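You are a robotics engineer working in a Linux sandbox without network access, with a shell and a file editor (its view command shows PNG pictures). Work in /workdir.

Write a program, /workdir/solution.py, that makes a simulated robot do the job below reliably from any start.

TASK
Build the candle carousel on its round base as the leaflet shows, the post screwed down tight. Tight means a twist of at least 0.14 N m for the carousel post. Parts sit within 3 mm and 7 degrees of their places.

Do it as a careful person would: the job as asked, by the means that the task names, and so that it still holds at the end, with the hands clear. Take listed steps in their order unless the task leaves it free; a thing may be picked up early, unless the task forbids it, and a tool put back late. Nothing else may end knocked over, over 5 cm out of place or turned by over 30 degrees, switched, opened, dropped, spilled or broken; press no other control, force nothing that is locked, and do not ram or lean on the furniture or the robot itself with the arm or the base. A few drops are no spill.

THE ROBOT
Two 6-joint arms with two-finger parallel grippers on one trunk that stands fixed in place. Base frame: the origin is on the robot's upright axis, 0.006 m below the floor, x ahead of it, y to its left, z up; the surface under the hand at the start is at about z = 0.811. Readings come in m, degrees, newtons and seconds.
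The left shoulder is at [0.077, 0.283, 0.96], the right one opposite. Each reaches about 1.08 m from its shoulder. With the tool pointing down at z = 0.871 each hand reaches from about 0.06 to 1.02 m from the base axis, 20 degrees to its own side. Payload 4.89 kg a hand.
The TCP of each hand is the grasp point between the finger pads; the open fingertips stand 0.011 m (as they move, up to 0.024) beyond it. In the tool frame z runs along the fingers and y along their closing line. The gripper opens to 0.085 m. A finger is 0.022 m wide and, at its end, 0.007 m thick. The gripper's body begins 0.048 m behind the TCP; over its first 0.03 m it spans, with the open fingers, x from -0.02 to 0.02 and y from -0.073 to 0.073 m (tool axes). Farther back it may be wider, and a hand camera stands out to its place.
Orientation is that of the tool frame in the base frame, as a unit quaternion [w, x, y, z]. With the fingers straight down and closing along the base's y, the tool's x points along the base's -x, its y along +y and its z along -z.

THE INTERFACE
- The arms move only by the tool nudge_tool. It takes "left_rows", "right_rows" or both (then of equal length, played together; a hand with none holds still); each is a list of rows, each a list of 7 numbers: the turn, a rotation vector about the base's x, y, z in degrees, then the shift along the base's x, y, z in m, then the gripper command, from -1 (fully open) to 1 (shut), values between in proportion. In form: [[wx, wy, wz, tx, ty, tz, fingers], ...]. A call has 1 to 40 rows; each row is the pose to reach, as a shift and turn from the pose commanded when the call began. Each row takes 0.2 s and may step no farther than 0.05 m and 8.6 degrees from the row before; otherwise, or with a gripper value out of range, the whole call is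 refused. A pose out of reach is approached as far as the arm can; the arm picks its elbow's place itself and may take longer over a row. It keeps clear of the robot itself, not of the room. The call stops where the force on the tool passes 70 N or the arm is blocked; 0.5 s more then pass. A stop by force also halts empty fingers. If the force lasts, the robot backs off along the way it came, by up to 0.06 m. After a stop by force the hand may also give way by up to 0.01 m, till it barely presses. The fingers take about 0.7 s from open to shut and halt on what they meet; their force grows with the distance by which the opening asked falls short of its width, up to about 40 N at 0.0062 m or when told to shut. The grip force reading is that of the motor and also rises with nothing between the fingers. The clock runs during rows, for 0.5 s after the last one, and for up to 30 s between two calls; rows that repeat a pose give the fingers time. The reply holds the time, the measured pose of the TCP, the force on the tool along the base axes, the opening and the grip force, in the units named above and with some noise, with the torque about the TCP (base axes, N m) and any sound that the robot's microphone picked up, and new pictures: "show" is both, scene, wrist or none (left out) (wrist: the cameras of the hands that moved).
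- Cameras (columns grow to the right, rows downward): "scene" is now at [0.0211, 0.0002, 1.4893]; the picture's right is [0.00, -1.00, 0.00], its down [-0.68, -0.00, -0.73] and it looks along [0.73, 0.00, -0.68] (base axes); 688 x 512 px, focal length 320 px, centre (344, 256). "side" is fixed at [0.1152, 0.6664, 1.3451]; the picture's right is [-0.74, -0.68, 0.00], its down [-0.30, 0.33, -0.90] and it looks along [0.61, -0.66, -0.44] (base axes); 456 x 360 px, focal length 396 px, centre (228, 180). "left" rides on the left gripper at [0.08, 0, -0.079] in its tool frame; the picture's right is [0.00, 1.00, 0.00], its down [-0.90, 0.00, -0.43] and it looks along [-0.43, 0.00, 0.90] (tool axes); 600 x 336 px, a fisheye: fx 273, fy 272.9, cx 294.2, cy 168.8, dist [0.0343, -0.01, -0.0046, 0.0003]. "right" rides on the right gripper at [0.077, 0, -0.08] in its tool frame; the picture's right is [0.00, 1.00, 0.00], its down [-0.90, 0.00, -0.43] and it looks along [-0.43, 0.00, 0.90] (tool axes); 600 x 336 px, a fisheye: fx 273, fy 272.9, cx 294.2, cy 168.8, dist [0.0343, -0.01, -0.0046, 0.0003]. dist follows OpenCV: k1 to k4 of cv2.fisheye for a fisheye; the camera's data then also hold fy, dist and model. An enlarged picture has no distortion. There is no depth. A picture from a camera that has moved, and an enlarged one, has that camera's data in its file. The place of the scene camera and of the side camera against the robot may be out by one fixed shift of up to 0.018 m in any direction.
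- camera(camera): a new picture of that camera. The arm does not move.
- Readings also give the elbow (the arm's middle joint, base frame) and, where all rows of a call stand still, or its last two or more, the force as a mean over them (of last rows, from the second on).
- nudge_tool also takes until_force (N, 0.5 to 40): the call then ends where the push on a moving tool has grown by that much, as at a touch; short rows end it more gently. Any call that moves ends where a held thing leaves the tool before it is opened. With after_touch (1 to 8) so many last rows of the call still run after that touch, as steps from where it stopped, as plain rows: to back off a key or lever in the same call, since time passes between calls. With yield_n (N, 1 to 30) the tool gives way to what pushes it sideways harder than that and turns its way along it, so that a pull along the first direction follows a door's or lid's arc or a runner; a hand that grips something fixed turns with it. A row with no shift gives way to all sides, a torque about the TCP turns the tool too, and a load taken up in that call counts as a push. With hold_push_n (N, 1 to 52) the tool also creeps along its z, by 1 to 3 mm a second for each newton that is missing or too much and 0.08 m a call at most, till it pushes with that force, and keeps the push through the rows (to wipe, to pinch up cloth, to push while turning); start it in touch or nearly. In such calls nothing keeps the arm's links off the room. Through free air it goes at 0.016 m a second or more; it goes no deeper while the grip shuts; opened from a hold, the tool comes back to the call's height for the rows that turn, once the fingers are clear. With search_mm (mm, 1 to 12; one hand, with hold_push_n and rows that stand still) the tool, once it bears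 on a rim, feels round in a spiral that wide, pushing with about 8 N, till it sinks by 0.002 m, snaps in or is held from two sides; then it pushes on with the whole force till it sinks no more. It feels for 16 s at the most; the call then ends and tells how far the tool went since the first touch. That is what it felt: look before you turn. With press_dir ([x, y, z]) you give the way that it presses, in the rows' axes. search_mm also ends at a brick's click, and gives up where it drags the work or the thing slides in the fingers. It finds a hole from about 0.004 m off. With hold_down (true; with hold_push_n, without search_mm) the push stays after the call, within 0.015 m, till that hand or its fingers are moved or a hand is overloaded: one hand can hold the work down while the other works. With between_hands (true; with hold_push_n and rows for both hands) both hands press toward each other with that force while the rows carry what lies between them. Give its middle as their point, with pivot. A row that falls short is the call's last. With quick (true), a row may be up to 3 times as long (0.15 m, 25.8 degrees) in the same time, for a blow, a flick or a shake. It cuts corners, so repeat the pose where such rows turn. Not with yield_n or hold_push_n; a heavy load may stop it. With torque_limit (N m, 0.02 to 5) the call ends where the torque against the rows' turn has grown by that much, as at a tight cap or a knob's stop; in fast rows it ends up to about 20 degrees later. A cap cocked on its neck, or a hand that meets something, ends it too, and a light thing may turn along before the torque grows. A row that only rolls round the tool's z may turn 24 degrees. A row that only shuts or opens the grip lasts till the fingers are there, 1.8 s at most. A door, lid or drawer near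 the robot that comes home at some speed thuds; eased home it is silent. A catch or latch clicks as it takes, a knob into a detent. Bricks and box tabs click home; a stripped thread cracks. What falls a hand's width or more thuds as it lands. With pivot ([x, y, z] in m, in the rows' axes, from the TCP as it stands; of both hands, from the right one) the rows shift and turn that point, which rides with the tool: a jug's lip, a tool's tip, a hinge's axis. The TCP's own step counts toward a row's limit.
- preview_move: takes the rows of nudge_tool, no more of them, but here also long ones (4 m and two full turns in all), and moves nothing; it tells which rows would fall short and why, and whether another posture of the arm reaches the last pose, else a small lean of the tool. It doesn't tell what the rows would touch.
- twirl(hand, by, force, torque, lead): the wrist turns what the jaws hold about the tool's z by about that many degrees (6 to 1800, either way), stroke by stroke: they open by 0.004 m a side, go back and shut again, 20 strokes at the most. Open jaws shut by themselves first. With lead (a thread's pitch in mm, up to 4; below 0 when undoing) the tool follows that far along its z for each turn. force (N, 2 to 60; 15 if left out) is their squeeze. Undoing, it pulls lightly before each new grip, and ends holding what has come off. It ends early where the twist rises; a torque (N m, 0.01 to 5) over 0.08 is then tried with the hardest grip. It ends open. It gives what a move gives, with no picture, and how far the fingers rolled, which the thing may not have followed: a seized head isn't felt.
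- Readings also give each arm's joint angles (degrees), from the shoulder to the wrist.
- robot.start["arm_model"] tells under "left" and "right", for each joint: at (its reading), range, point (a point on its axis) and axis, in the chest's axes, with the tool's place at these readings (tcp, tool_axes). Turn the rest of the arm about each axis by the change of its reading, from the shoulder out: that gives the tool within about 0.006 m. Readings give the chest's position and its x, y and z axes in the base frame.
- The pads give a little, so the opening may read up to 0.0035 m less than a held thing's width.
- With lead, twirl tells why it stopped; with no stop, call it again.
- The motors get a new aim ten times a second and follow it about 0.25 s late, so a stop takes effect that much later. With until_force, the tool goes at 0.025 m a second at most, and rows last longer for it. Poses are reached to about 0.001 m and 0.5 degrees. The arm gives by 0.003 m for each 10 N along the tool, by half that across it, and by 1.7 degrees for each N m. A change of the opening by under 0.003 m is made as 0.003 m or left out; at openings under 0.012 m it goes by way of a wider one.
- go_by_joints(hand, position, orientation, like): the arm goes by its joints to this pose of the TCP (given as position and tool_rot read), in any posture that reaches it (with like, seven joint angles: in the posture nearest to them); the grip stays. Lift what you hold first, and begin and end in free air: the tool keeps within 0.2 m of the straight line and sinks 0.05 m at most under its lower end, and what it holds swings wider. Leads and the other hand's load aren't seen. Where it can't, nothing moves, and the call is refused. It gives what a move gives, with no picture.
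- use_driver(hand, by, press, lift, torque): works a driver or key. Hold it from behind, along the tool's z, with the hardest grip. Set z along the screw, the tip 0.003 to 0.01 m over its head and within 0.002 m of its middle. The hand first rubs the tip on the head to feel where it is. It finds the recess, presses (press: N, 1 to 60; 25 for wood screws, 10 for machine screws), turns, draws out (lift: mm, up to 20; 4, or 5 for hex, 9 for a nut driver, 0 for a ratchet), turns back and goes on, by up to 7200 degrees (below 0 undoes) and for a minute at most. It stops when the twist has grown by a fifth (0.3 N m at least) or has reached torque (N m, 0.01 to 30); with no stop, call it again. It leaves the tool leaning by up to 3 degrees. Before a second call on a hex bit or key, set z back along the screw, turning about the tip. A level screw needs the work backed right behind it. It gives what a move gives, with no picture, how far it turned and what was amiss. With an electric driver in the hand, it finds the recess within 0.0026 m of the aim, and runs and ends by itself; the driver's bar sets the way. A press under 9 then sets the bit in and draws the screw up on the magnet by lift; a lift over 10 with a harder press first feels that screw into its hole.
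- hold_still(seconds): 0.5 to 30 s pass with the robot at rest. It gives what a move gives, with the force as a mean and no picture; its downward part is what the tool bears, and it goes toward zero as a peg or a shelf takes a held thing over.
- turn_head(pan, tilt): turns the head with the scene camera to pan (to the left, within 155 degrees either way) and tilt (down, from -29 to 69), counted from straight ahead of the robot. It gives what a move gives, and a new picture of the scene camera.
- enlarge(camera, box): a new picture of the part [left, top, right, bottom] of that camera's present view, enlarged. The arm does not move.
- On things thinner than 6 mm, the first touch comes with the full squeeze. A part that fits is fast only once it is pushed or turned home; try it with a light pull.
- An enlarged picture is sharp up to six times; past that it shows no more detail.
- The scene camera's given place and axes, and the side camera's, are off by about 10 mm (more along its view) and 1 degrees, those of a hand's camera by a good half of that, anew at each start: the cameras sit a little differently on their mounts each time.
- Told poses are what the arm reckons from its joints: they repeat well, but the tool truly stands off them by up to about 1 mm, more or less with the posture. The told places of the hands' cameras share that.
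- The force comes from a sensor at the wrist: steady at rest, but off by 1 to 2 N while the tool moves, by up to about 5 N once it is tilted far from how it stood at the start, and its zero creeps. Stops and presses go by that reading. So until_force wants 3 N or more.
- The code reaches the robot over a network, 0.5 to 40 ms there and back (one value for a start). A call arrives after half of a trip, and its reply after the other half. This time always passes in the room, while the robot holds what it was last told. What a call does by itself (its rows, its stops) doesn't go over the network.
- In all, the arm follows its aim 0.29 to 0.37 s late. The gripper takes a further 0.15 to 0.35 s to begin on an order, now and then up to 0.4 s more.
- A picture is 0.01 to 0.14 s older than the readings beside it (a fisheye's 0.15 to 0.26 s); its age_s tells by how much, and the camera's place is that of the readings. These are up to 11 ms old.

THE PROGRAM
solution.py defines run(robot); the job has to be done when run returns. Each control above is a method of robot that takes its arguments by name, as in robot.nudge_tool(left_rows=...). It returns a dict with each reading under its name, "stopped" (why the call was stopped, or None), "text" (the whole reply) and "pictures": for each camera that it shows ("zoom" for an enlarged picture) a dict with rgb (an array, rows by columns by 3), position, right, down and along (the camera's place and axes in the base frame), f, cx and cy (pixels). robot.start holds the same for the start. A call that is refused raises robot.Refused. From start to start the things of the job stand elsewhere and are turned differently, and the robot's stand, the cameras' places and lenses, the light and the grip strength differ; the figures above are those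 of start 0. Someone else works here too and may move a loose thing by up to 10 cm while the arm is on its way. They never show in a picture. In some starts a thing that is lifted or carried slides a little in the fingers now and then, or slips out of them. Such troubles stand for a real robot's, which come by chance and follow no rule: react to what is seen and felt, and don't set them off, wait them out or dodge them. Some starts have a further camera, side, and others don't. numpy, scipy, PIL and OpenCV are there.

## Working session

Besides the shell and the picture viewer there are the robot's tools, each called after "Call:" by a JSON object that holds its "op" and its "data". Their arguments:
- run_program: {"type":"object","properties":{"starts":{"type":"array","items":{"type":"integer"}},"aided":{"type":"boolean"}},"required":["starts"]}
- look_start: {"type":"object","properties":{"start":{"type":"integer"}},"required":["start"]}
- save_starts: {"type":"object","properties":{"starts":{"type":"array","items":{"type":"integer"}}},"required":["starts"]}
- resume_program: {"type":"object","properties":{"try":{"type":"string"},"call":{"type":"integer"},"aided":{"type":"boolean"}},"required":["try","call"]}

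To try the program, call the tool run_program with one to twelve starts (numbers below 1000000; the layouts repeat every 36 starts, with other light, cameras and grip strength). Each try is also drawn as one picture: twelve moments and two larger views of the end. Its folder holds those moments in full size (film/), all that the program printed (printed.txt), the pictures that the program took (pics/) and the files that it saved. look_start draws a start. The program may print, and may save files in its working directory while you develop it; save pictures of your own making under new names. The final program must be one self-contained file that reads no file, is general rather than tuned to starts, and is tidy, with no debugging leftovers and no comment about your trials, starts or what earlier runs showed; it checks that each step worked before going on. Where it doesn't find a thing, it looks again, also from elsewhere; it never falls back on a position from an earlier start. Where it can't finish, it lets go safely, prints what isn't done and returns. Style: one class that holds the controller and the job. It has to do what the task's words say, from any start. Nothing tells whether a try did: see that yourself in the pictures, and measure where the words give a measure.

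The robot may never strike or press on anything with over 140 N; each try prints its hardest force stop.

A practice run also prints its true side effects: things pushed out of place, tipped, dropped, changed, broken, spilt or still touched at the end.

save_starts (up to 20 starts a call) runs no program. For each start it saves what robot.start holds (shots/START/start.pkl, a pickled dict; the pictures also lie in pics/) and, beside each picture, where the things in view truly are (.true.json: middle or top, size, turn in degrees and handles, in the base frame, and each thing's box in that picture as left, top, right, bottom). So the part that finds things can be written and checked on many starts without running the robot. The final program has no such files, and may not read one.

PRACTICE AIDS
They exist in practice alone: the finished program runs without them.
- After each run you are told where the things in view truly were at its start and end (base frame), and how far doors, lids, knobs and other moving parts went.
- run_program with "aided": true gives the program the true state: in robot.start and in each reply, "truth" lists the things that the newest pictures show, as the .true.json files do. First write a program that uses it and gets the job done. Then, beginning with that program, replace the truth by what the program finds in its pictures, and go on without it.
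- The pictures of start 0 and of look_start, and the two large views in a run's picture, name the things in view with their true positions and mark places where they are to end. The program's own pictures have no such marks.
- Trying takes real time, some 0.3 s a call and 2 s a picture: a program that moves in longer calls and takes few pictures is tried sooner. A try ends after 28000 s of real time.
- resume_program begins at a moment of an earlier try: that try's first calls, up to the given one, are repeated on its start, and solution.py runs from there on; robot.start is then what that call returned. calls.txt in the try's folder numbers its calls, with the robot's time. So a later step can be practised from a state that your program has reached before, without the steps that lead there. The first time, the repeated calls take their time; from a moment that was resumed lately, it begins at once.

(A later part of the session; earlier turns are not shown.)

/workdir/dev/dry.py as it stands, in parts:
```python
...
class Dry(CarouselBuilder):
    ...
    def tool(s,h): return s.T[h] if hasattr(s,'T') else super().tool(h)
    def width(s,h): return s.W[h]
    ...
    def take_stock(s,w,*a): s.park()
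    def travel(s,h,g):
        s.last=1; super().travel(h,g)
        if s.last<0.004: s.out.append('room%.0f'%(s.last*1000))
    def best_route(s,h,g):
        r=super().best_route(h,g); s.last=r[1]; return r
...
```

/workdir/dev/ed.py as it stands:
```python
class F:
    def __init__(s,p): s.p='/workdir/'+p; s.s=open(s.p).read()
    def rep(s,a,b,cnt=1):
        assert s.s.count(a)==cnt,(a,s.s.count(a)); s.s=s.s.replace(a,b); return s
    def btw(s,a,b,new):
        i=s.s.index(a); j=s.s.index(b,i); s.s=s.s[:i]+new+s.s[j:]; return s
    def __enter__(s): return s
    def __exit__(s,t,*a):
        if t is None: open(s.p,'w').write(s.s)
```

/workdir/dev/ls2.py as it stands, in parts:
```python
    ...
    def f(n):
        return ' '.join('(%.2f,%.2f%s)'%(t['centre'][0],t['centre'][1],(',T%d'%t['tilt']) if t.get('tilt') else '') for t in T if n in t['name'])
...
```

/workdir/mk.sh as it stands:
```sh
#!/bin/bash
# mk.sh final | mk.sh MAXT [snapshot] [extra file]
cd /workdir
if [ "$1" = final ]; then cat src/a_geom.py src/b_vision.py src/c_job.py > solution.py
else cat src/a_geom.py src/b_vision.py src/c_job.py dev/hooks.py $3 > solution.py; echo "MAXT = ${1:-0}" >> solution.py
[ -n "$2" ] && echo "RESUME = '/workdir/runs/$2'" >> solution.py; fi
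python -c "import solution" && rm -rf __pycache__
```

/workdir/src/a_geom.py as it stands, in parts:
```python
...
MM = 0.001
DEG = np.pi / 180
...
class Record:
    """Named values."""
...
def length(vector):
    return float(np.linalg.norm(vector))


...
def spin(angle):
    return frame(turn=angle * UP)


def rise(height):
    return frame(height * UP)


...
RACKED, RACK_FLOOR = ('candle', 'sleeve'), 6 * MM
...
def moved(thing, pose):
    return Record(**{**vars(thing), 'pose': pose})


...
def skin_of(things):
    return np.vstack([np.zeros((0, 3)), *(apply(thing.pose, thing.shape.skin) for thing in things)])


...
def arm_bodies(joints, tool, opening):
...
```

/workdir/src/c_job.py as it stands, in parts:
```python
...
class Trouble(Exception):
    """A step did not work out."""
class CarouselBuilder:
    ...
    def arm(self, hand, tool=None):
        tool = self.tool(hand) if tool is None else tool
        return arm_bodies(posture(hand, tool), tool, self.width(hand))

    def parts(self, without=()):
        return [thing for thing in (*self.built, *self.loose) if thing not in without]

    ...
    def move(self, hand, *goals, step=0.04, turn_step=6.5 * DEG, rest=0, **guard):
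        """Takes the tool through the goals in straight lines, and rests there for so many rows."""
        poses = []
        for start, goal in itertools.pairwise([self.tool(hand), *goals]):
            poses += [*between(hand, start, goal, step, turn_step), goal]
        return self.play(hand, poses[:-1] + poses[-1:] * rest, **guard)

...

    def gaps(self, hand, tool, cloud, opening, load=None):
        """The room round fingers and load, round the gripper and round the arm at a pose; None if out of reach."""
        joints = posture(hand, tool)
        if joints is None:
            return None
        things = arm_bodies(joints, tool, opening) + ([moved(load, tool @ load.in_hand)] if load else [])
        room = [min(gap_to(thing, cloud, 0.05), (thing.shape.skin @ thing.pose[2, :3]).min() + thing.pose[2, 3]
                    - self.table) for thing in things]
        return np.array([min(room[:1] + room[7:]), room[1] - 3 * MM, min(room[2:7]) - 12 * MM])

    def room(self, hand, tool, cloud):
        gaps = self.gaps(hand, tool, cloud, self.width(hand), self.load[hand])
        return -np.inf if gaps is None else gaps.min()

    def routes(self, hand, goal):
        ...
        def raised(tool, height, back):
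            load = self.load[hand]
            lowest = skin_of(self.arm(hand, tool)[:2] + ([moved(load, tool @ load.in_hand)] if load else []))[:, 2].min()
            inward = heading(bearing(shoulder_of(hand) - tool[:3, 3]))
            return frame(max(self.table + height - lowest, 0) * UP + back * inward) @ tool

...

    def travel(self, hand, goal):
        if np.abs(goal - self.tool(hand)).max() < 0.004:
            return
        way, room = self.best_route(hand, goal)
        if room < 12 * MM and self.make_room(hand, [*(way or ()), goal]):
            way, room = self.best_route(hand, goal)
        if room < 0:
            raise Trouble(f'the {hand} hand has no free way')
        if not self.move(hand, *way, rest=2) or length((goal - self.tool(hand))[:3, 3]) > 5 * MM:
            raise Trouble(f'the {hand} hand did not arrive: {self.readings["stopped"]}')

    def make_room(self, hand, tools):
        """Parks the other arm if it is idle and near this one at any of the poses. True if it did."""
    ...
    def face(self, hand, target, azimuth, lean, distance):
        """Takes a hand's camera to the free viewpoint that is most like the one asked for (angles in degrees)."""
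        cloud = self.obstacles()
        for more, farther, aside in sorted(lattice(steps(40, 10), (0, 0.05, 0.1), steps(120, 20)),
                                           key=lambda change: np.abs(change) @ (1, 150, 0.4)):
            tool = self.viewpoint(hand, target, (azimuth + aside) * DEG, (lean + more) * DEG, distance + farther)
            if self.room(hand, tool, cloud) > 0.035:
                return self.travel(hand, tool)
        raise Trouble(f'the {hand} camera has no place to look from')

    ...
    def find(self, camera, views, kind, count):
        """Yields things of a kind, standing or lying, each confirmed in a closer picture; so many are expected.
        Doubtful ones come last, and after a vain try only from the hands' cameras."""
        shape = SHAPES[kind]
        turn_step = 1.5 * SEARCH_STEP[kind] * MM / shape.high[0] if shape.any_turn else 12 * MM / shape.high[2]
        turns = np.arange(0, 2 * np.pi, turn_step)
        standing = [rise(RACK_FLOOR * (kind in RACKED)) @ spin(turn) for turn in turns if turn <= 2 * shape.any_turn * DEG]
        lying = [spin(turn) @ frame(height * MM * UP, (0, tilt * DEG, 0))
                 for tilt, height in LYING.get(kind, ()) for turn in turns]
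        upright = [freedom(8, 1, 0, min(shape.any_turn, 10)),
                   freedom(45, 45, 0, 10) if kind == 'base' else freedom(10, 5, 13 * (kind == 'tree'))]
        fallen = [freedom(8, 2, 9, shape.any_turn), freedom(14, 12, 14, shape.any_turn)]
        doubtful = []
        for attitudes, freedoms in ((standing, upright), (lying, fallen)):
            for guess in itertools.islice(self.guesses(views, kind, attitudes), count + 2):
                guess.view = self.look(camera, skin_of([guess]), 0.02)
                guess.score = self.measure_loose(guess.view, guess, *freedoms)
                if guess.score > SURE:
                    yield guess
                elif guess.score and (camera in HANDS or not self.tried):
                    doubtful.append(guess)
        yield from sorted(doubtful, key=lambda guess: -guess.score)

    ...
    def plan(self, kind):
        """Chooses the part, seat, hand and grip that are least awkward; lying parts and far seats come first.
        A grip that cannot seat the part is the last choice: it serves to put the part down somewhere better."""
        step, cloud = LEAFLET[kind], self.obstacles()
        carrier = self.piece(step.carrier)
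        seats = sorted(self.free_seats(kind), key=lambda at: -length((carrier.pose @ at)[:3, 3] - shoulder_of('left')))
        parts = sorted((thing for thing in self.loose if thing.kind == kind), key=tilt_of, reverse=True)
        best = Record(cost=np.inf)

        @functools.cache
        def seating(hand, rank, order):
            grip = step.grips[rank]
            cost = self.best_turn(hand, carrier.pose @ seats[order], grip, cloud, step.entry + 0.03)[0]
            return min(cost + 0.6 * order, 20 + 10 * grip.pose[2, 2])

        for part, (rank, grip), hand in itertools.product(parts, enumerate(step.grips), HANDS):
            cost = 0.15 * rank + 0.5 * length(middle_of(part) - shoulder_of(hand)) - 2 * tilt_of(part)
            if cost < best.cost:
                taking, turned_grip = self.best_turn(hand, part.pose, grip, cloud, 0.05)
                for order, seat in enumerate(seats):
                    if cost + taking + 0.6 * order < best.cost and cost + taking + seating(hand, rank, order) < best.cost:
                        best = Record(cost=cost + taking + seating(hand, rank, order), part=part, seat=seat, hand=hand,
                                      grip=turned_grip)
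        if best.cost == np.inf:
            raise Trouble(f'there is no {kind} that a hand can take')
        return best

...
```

```bash
cd /workdir && awk 'length>120{print FILENAME": "FNR": "length}' src/*.py; python -m pyflakes --version; ./mk.sh final; python -m pyflakes solution.py; cat dev/hooks.py
```

```text
src/c_job.py: 203: 121
src/c_job.py: 365: 123
src/c_job.py: 665: 122


# ======== development hooks (not part of the final program)
import os, time, pickle, traceback
np.set_printoptions(precision=2, suppress=True, linewidth=200)
_LOG = [None]; _N = [0]; _B = [None]; _LAST = {}
def log(*a):
    if _LOG[0] is None: _LOG[0] = open('log.txt', 'w')
    print('%6.1f c%d' % (_B[0].readings['clock'], _B[0].ncalls), *a, file=_LOG[0], flush=True)
def desc(p): return f"{np.round(p[:3,3]*1000,1)} t{np.round(np.arcsin(np.clip(p[:2,2],-1,1))/DEG,1)} y{bearing(p[:3,0])/DEG:.0f}"
def tdesc(p): return f"{np.round(p[:3,3]*1000)} lean {angle_between(-p[:3,2],UP)/DEG:.0f}@{bearing(-p[:3,2])/DEG:.0f} cam@{bearing(p[:3,0])/DEG:.0f}"
def _overlay(views, things, screens, tag):
    ims = []
    for view in views:
        im = view.rgb.astype(np.uint8).copy()
        for t in things:
            for q in drawn(view, t.pose, *outline(t, view.pose[:3,3], [*screens, *(o for o in things if o is not t)]))[1]:
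                cv2.circle(im, tuple(np.int32(np.round(np.clip(q,-99,2000)*8))), 7, (0,255,255), -1, cv2.LINE_AA, 3)
        ims.append(np.pad(im, ((0, max(0,700-im.shape[0])), (0,0), (0,0)))[:max(v.size[1] for v in views)])
    _N[0] += 1
    cv2.imwrite('o%03d_%s.jpg' % (_N[0], tag.replace(' ','')), np.hstack(ims)[:,:,::-1])
    return _N[0]
_fit = fit
def fit(views, things, free, screens):
    p = views[-1].pose
    r = _fit(views, things, free, screens); g = things[0]
    n = _overlay(views, things, screens, g.kind)
    log('     fit o%03d' % n, f"{g.kind} {desc(g.pose)} share {r:.2f} col {shows_colour(views,g,screens):.2f}" + (f" det {g.score:.2f}" if hasattr(g,'score') and g not in _B[0].parts() else '') + (f" slack {np.round((views[-1].pose-p)[:3,3]*1000,1)}" if views[-1].slack else ''))
    return r
_hand_eye = hand_eye
def hand_eye(c, s):
    r = _hand_eye(c, s)
    if len(c) > 3: log('   handeye', r[0][:3,3]*1000, turn_of(r[0])/DEG, 'res %.2f' % (r[2]*1000), desc(r[1]))
    return r
class Dev(CarouselBuilder):
    ncalls = 0
    def call(self, control, **a):
        self.ncalls += 1
        r = super().call(control, **a)
        extra = [l for l in r['text'].split('\n') if any(w in l for w in ('sound','heard','thud','click','crack','microphone'))]
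        if r.get('stopped') and 'as much as was asked' not in r['stopped'] or extra: log('   !', control, r.get('stopped'), extra)
        if control == 'twirl': log('   twirl', r['fingers rolled'], r['strokes'], tdesc(self.tool(a['hand'])))
        return r
    def plan(self, kind):
        t = time.process_time(); p = super().plan(kind)
        log('PLAN', kind, p.hand, 'cost %.2f' % p.cost, 'take', tdesc(p.part.pose @ p.grip.pose), 'cpu %.1f' % (time.process_time()-t)); return p
    def perform(self, task):
        self.snap(''); log('STEP', self.done, task.name)
        return super().perform(task)
    def snap(self, tag):
        if SNAP: pickle.dump(self.state(), open('snap%d.pkl' % self.ncalls, 'wb'))
    def look(self, *a):
        v = super().look(*a); _LAST.setdefault('views', []).append(dict(png=cv2.imencode('.png', v.rgb.astype(np.uint8))[1], pose=v.pose, focal=v.focal, size=v.size, centre=v.centre)); _LAST['views'] = _LAST['views'][-4:]; return v
    def state(self, skip=()):
        state = {k: v for k, v in vars(self).items() if k not in ('robot', 'readings')}
        def plain(x, memo):
            if isinstance(x, Record):
                if id(x) not in memo:
                    memo[id(x)] = d = {'__rec__': 1}
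                    d.update({k: plain(v, memo) for k, v in vars(x).items() if k not in ('shape', 'fields', 'tone', *skip)})
                return memo[id(x)]
            if isinstance(x, list): return [plain(v, memo) for v in x]
            if isinstance(x, dict): return {k: plain(v, memo) for k, v in x.items()}
            if isinstance(x, np.ndarray) and x.ndim == 3 and x.dtype == np.float32: return x.astype(np.uint8)
            return x
        return plain({**state, 'readings': {k: v for k, v in self.readings.items() if k != 'pictures'}, **dict.fromkeys(skip)}, {})
    def best_route(self, hand, goal):
        t = time.process_time(); w, r = super().best_route(hand, goal)
        log('   route', hand, tdesc(goal), 'legs', w and len(w), 'room %.0f' % (r*1000), 'cpu %.1f' % (time.process_time()-t)); return w, r
    def clasp(self, hand, grip):
        try: super().clasp(hand, grip)
        finally: log('  clasp', hand, 'w %.1f of %.1f' % (self.width(hand)*1000, grip.width*1000), self.readings[hand+'_gripper_force'], self.readings[hand+'_wrist_force'])
    def compare(self, hand, observer, part, carrier):
        before = inverse(self.tool(hand)) @ part.pose
        case = dict(state=self.state(('view', 'lenses')), args=(hand, observer, self.parts().index(part), self.parts().index(carrier))); _LAST['views'] = []; n = self.ncalls
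        try: r = super().compare(hand, observer, part, carrier)
        finally: pickle.dump({**case, 'views': _LAST['views'][:2]}, open('cmp%03d.pkl' % n, 'wb'))
        off = min((inverse(carrier.pose @ s) @ part.pose for s in LEAFLET[part.kind].seats), key=lambda o: length(o[:2,3]))
        log('  COMPARE', part.kind, 'held' if self.load[hand] else 'FREE', 'off', desc(off), 'inhand change', desc(inverse(before) @ inverse(self.tool(hand)) @ part.pose))
        return r
    def lower(self, hand, place, entry):
        r = super().lower(hand, place, entry)
        log('  LOWER', self.load[hand].kind, 'bears at %.1f' % (r*1000), desc(inverse(place) @ self.load[hand].pose), self.readings[hand+'_wrist_force'], bool(self.readings['stopped'])); return r
    def moment(self, hand, count=1):
        r = super().moment(hand, count); _LAST.setdefault('m', []).append(r); return r
    def stroke(self, hand, grip):
        _LAST['m'] = []; r = super().stroke(hand, grip); y = ''
        if 'truth' in self.robot.start:
            self.ncalls += 1; R = self.robot.camera(camera=hand).get('truth', []); T = {t['name']: t['yaw'] for t in R if 'yaw' in t}
            y = (T.get('carousel post', 0) - T.get('carousel base', 0)) % 360, T.get('carousel base'), [t['centre'] for t in R if t['name'] == 'carousel base']
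        log('  TWIST', r, y, self.readings[OTHER[hand]+'_wrist_force']); return r
    def take_stock(self, wanted, *a):
        t = time.process_time(); log('STOCK', wanted and list(wanted)[:1]); super().take_stock(wanted, *a)
        log('STOCK done cpu %.1f' % (time.process_time()-t), {k: self.missing(k) for k in LEAFLET if self.missing(k)}, [(f.kind, desc(f.pose), round(float(f.score),2)) for f in self.furniture if f.kind != 'holder'])
_print = print
def print(*a, **k):
    _print(*a, **k)
    if not k and str(a[0]).startswith('Trouble'):
        b = _B[0]; log('TROUBLE', *a); b.troubles = getattr(b, 'troubles', 0) + 1
        b.robot.camera(camera='scene'); b.ncalls += 1; b.snap('trouble')
        if b.troubles > MAXT: raise SystemError('too many troubles')
SNAP, MAXT, RESUME, YAWS = True, 0, None, False
def restore(b, path):
    def back(x, memo):
        if isinstance(x, dict) and '__rec__' in x:
            if id(x) not in memo:
                memo[id(x)] = r = Record()
                vars(r).update({k: back(v, memo) for k, v in x.items() if k != '__rec__'})
                if hasattr(r, 'kind'): r.shape = SHAPES[r.kind]
                if hasattr(r, 'focal'):
                    r.rgb = r.rgb.astype(np.float32); r.fields = {}; r.slack = 0; r.tone = cv2.GaussianBlur(16 * np.sqrt(r.rgb + 8), (0, 0), 0.9)
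                if hasattr(r, 'seat'): r.seat = next((s for s in LEAFLET[r.kind].seats if np.allclose(s, r.seat, atol=0.002)), r.seat)
            return memo[id(x)]
        if isinstance(x, list): return [back(v, memo) for v in x]
        if isinstance(x, dict): return {k: back(v, memo) for k, v in x.items()}
        return x
    state = back(pickle.load(open(path, 'rb')) if isinstance(path, str) else path, {}); readings = state.pop('readings'); state.pop('troubles', 0); vars(b).update(state)
    return readings
def run(robot):
    t = time.time()
    if RESUME:
        b = Dev.__new__(Dev); b.robot, b.readings = robot, robot.start
        def off(path):
            s = pickle.load(open(path, 'rb')); st = robot.start
            if 'left_position' in st: return length(np.subtract(st['left_position'], s['readings']['left_position'])) + abs(st['clock'] - s['readings']['clock']) / 100
            if 'scene' in st['pictures']: return length(np.subtract(st['pictures']['scene']['position'], s['lenses']['scene']['position']))
            return min(length(np.subtract(st['pictures']['zoom']['position'], s['readings'][h + '_position'])) for h in HANDS)
        saved = restore(b, min(['/workdir/runs/' + p for p in RESUME.replace('/workdir/runs/', '').split(',')], key=off))
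        if 'left_position' not in b.readings: b.readings = saved
    else: b = Dev(robot)
    _B[0] = b
    try: b.build()
    except SystemError: print('ABORT')
    except Exception: print('CRASH'); log(traceback.format_exc())
    finally:
        log('END real %.0f cpu %.0f' % (time.time()-t, time.process_time()), [x.kind for x in b.built]); print(len(b.built), 'built; troubles', getattr(b, 'troubles', 0))
python3.13: No module named pyflakes
python3.13: No module named pyflakes
```

```bash
cd /workdir && cp -r src dev/src_v4 && python - <<'E'
exec(open('dev/ed.py').read())
with F('src/c_job.py') as f:
    f.rep("""            load = self.load[hand]
            lowest = skin_of(self.arm(hand, tool)[:2] + ([moved(load, tool @ load.in_hand)] if load else []))[:, 2].min()
""","""            lowest = skin_of(self.arm(hand, tool)[:2] + self.carried(hand, tool))[:, 2].min()
""")
    f.rep("""    def parts(self, without=()):
""","""    def carried(self, hand, tool):
        load = self.load[hand]
        return [moved(load, tool @ load.in_hand)] if load else []

    def parts(self, without=()):
""")
    f.rep("""    def gaps(self, hand, tool, cloud, opening, load=None):""","""    def gaps(self, hand, tool, cloud, opening, carried=()):""")
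    f.rep("""        things = arm_bodies(joints, tool, opening) + ([moved(load, tool @ load.in_hand)] if load else [])
""","""        things = [*arm_bodies(joints, tool, opening), *carried]
""")
    f.rep("self.width(hand), self.load[hand])\n","self.width(hand), self.carried(hand, tool))\n")
    f.rep("""        turns = np.arange(0, 2 * np.pi, turn_step)
        standing = [rise(RACK_FLOOR * (kind in RACKED)) @ spin(turn) for turn in turns if turn <= 2 * shape.any_turn * DEG]
""","""        turns, floor = np.arange(0, 2 * np.pi, turn_step), rise(RACK_FLOOR * (kind in RACKED))
        standing = [floor @ spin(turn) for turn in turns if turn <= 2 * shape.any_turn * DEG]
""")
    f.rep("""                for order, seat in enumerate(seats):
                    if cost + taking + 0.6 * order < best.cost and cost + taking + seating(hand, rank, order) < best.cost:
                        best = Record(cost=cost + taking + seating(hand, rank, order), part=part, seat=seat, hand=hand,
                                      grip=turned_grip)
""","""                for order, seat in enumerate(seats):
                    if cost + taking + 0.6 * order < best.cost:
                        total = cost + taking + seating(hand, rank, order)
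                        if total < best.cost:
                            best = Record(cost=total, part=part, seat=seat, hand=hand, grip=turned_grip)
""")
    f.rep("""            if self.room(hand, tool, cloud) > 0.035:
                return self.travel(hand, tool)
""","""            if self.room(hand, tool, cloud) > 0.035 and self.clear_way(hand, tool):
                return self.travel(hand, tool)
""")
    f.rep("""    def travel(self, hand, goal):
        if np.abs(goal - self.tool(hand)).max() < 0.004:
            return
        way, room = self.best_route(hand, goal)
        if room < 12 * MM and self.make_room(hand, [*(way or ()), goal]):
            way, room = self.best_route(hand, goal)
        if room < 0:
            raise Trouble(f'the {hand} hand has no free way')
        if not self.move(hand, *way, rest=2) or length((goal - self.tool(hand))[:3, 3]) > 5 * MM:
""","""    def clear_way(self, hand, goal):
        \"\"\"A free way to the goal, for which the other arm may have to make room; None if there is none.\"\"\"
        way, room = self.best_route(hand, goal)
        if room < 12 * MM and self.make_room(hand, [*(way or ()), goal]):
            way, room = self.best_route(hand, goal)
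        return way if room >= 0 else None

    def travel(self, hand, goal, way=None):
        if np.abs(goal - self.tool(hand)).max() < 0.004:
            return
        way, step = way or self.clear_way(hand, goal), 0.025 if self.load[hand] else 0.04
        if not way:
            raise Trouble(f'the {hand} hand has no free way')
        if not self.move(hand, *way, step=step, rest=2) or length((goal - self.tool(hand))[:3, 3]) > 5 * MM:
""")
    f.rep("""            if self.room(hand, tool, cloud) > 0.035 and self.clear_way(hand, tool):
                return self.travel(hand, tool)
""","""            if self.room(hand, tool, cloud) > 0.035 and (way := self.clear_way(hand, tool)):
                return self.travel(hand, tool, way)
""")
E
sed -i 's/def travel(s,h,g):/def travel(s,h,g,*a):/; s/super().travel(h,g)/super().travel(h,g,*a)/' dev/dry.py; cat dev/dry2.py; awk 'length>120{print FILENAME": "FNR": "length}' src/*.py; python dev/dry.py - 0 1; timeout 400 python dev/dry2.py | tail
```

```text
exec(open('/workdir/dev/dry.py').read().split("def one(a)")[0])
for n in range(36):
  line=''
  for dx,dy in ((0,0),(0.03,0.04),(0.03,-0.04)):
    d=Dry(n); base=d.built[0]
    for t in [*d.parts(),*d.furniture]: t.pose=frame((dx,dy,0))@t.pose
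    if not dx: line+='%d %s'%(n,base.pose[:2,3])
    for hand in ('right','left'):
        Rs=[];side=SIDE[hand]; txt=[]
        for aside,lean in ((0,0),(65,22),(-60,0),(0,32)):
            try: d.face(hand,middle_of(base),180-side*aside,lean,0.28)
            except Trouble as t: txt.append(str(t)); continue
            T=d.tool(hand); Rs.append(T[:3,:3]); txt.append('%.0f/%.0f'%(bearing(T[:3,0])/DEG%360,np.arcsin(-T[2,0])/DEG))
        s=np.linalg.svd(np.vstack(Rs-np.mean(Rs,0)))[1].min()
        line+=' %s%.2f'%(hand[0],s)+(' '+' '.join(txt) if s<0.42 or len(Rs)<4 else '')
    line+=' |'+' '.join(d.out)
  print(line,flush=True)
0 20s 
1 21s trL18:4.2
26 [0.57 0.05] r0.41 180/-0 245/22 120/-0 180/32 l0.41 180/-0 115/22 240/-0 180/32 | r0.41 180/-0 245/22 120/-0 180/32 l0.41 180/-0 115/22 240/-0 180/32 | r0.41 180/-0 245/22 120/-0 180/32 l0.41 180/-0 115/22 240/-0 180/32 |
27 [0.54 0.21] r0.41 180/-0 245/22 120/-0 180/32 l0.41 180/-0 115/22 240/-0 180/32 | r0.41 180/-0 245/22 120/-0 180/32 l0.41 180/-0 115/22 240/-0 180/32 | r0.41 180/-0 245/22 120/-0 180/32 l0.41 180/-0 115/22 240/-0 180/32 |
28 [0.67 0.04] r0.41 180/-0 245/22 120/-0 180/32 l0.41 180/-0 115/22 240/-0 180/32 | r0.41 180/-0 245/22 120/-0 180/32 l0.41 180/-0 115/22 240/-0 180/32 | r0.41 180/-0 245/22 120/-0 180/32 l0.41 180/-0 115/22 240/-0 180/32 |
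29 [ 0.59 -0.04] r0.41 180/-0 245/22 120/-0 180/32 l0.41 180/-0 115/22 240/-0 180/32 | r0.41 180/-0 245/22 120/-0 180/32 l0.41 180/-0 115/22 240/-0 180/32 | r0.41 180/-0 245/22 120/-0 180/32 l0.41 180/-0 115/22 240/-0 180/32 |
30 [0.67 0.16] r0.41 180/-0 245/22 120/-0 180/32 l0.41 180/-0 115/22 240/-0 180/32 | r0.44 l0.41 180/-0 115/22 240/-0 180/32 | r0.41 180/-0 245/22 120/-0 180/32 l0.41 180/-0 115/22 240/-0 180/32 |
31 [0.59 0.13] r0.41 180/-0 245/22 120/-0 180/32 l0.41 180/-0 115/22 240/-0 180/32 | r0.41 180/-0 245/22 120/-0 180/32 l0.41 180/-0 115/22 240/-0 180/32 | r0.41 180/-0 245/22 120/-0 180/32 l0.41 180/-0 115/22 240/-0 180/32 |
32 [0.54 0.25] r0.41 180/-0 245/22 120/-0 180/32 l0.45 | r0.44 l0.45 | r0.41 180/-0 245/22 120/-0 180/32 l0.41 180/-0 115/22 240/-0 180/32 |
33 [0.51 0.14] r0.41 180/-0 245/22 120/-0 180/32 l0.41 180/-0 115/22 240/-0 180/32 | r0.41 180/-0 245/22 120/-0 180/32 l0.41 180/-0 115/22 240/-0 180/32 | r0.41 180/-0 245/22 120/-0 180/32 l0.41 180/-0 115/22 240/-0 180/32 |
34 [ 0.66 -0.02] r0.41 180/-0 245/22 120/-0 180/32 l0.41 180/-0 115/22 240/-0 180/32 | r0.41 180/-0 245/22 120/-0 180/32 l0.41 180/-0 115/22 240/-0 180/32 | r0.41 180/-0 245/22 120/-0 180/32 l0.41 180/-0 115/22 240/-0 180/32 |
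35 [ 0.63 -0.03] r0.41 180/-0 245/22 120/-0 180/32 l0.41 180/-0 115/22 240/-0 180/32 | r0.41 180/-0 245/22 120/-0 180/32 l0.41 180/-0 115/22 240/-0 180/32 | r0.41 180/-0 245/22 120/-0 180/32 l0.41 180/-0 115/22 240/-0 180/32 |
```

```bash
cd /workdir && ./mk.sh 30
```

```text
(no output)
```

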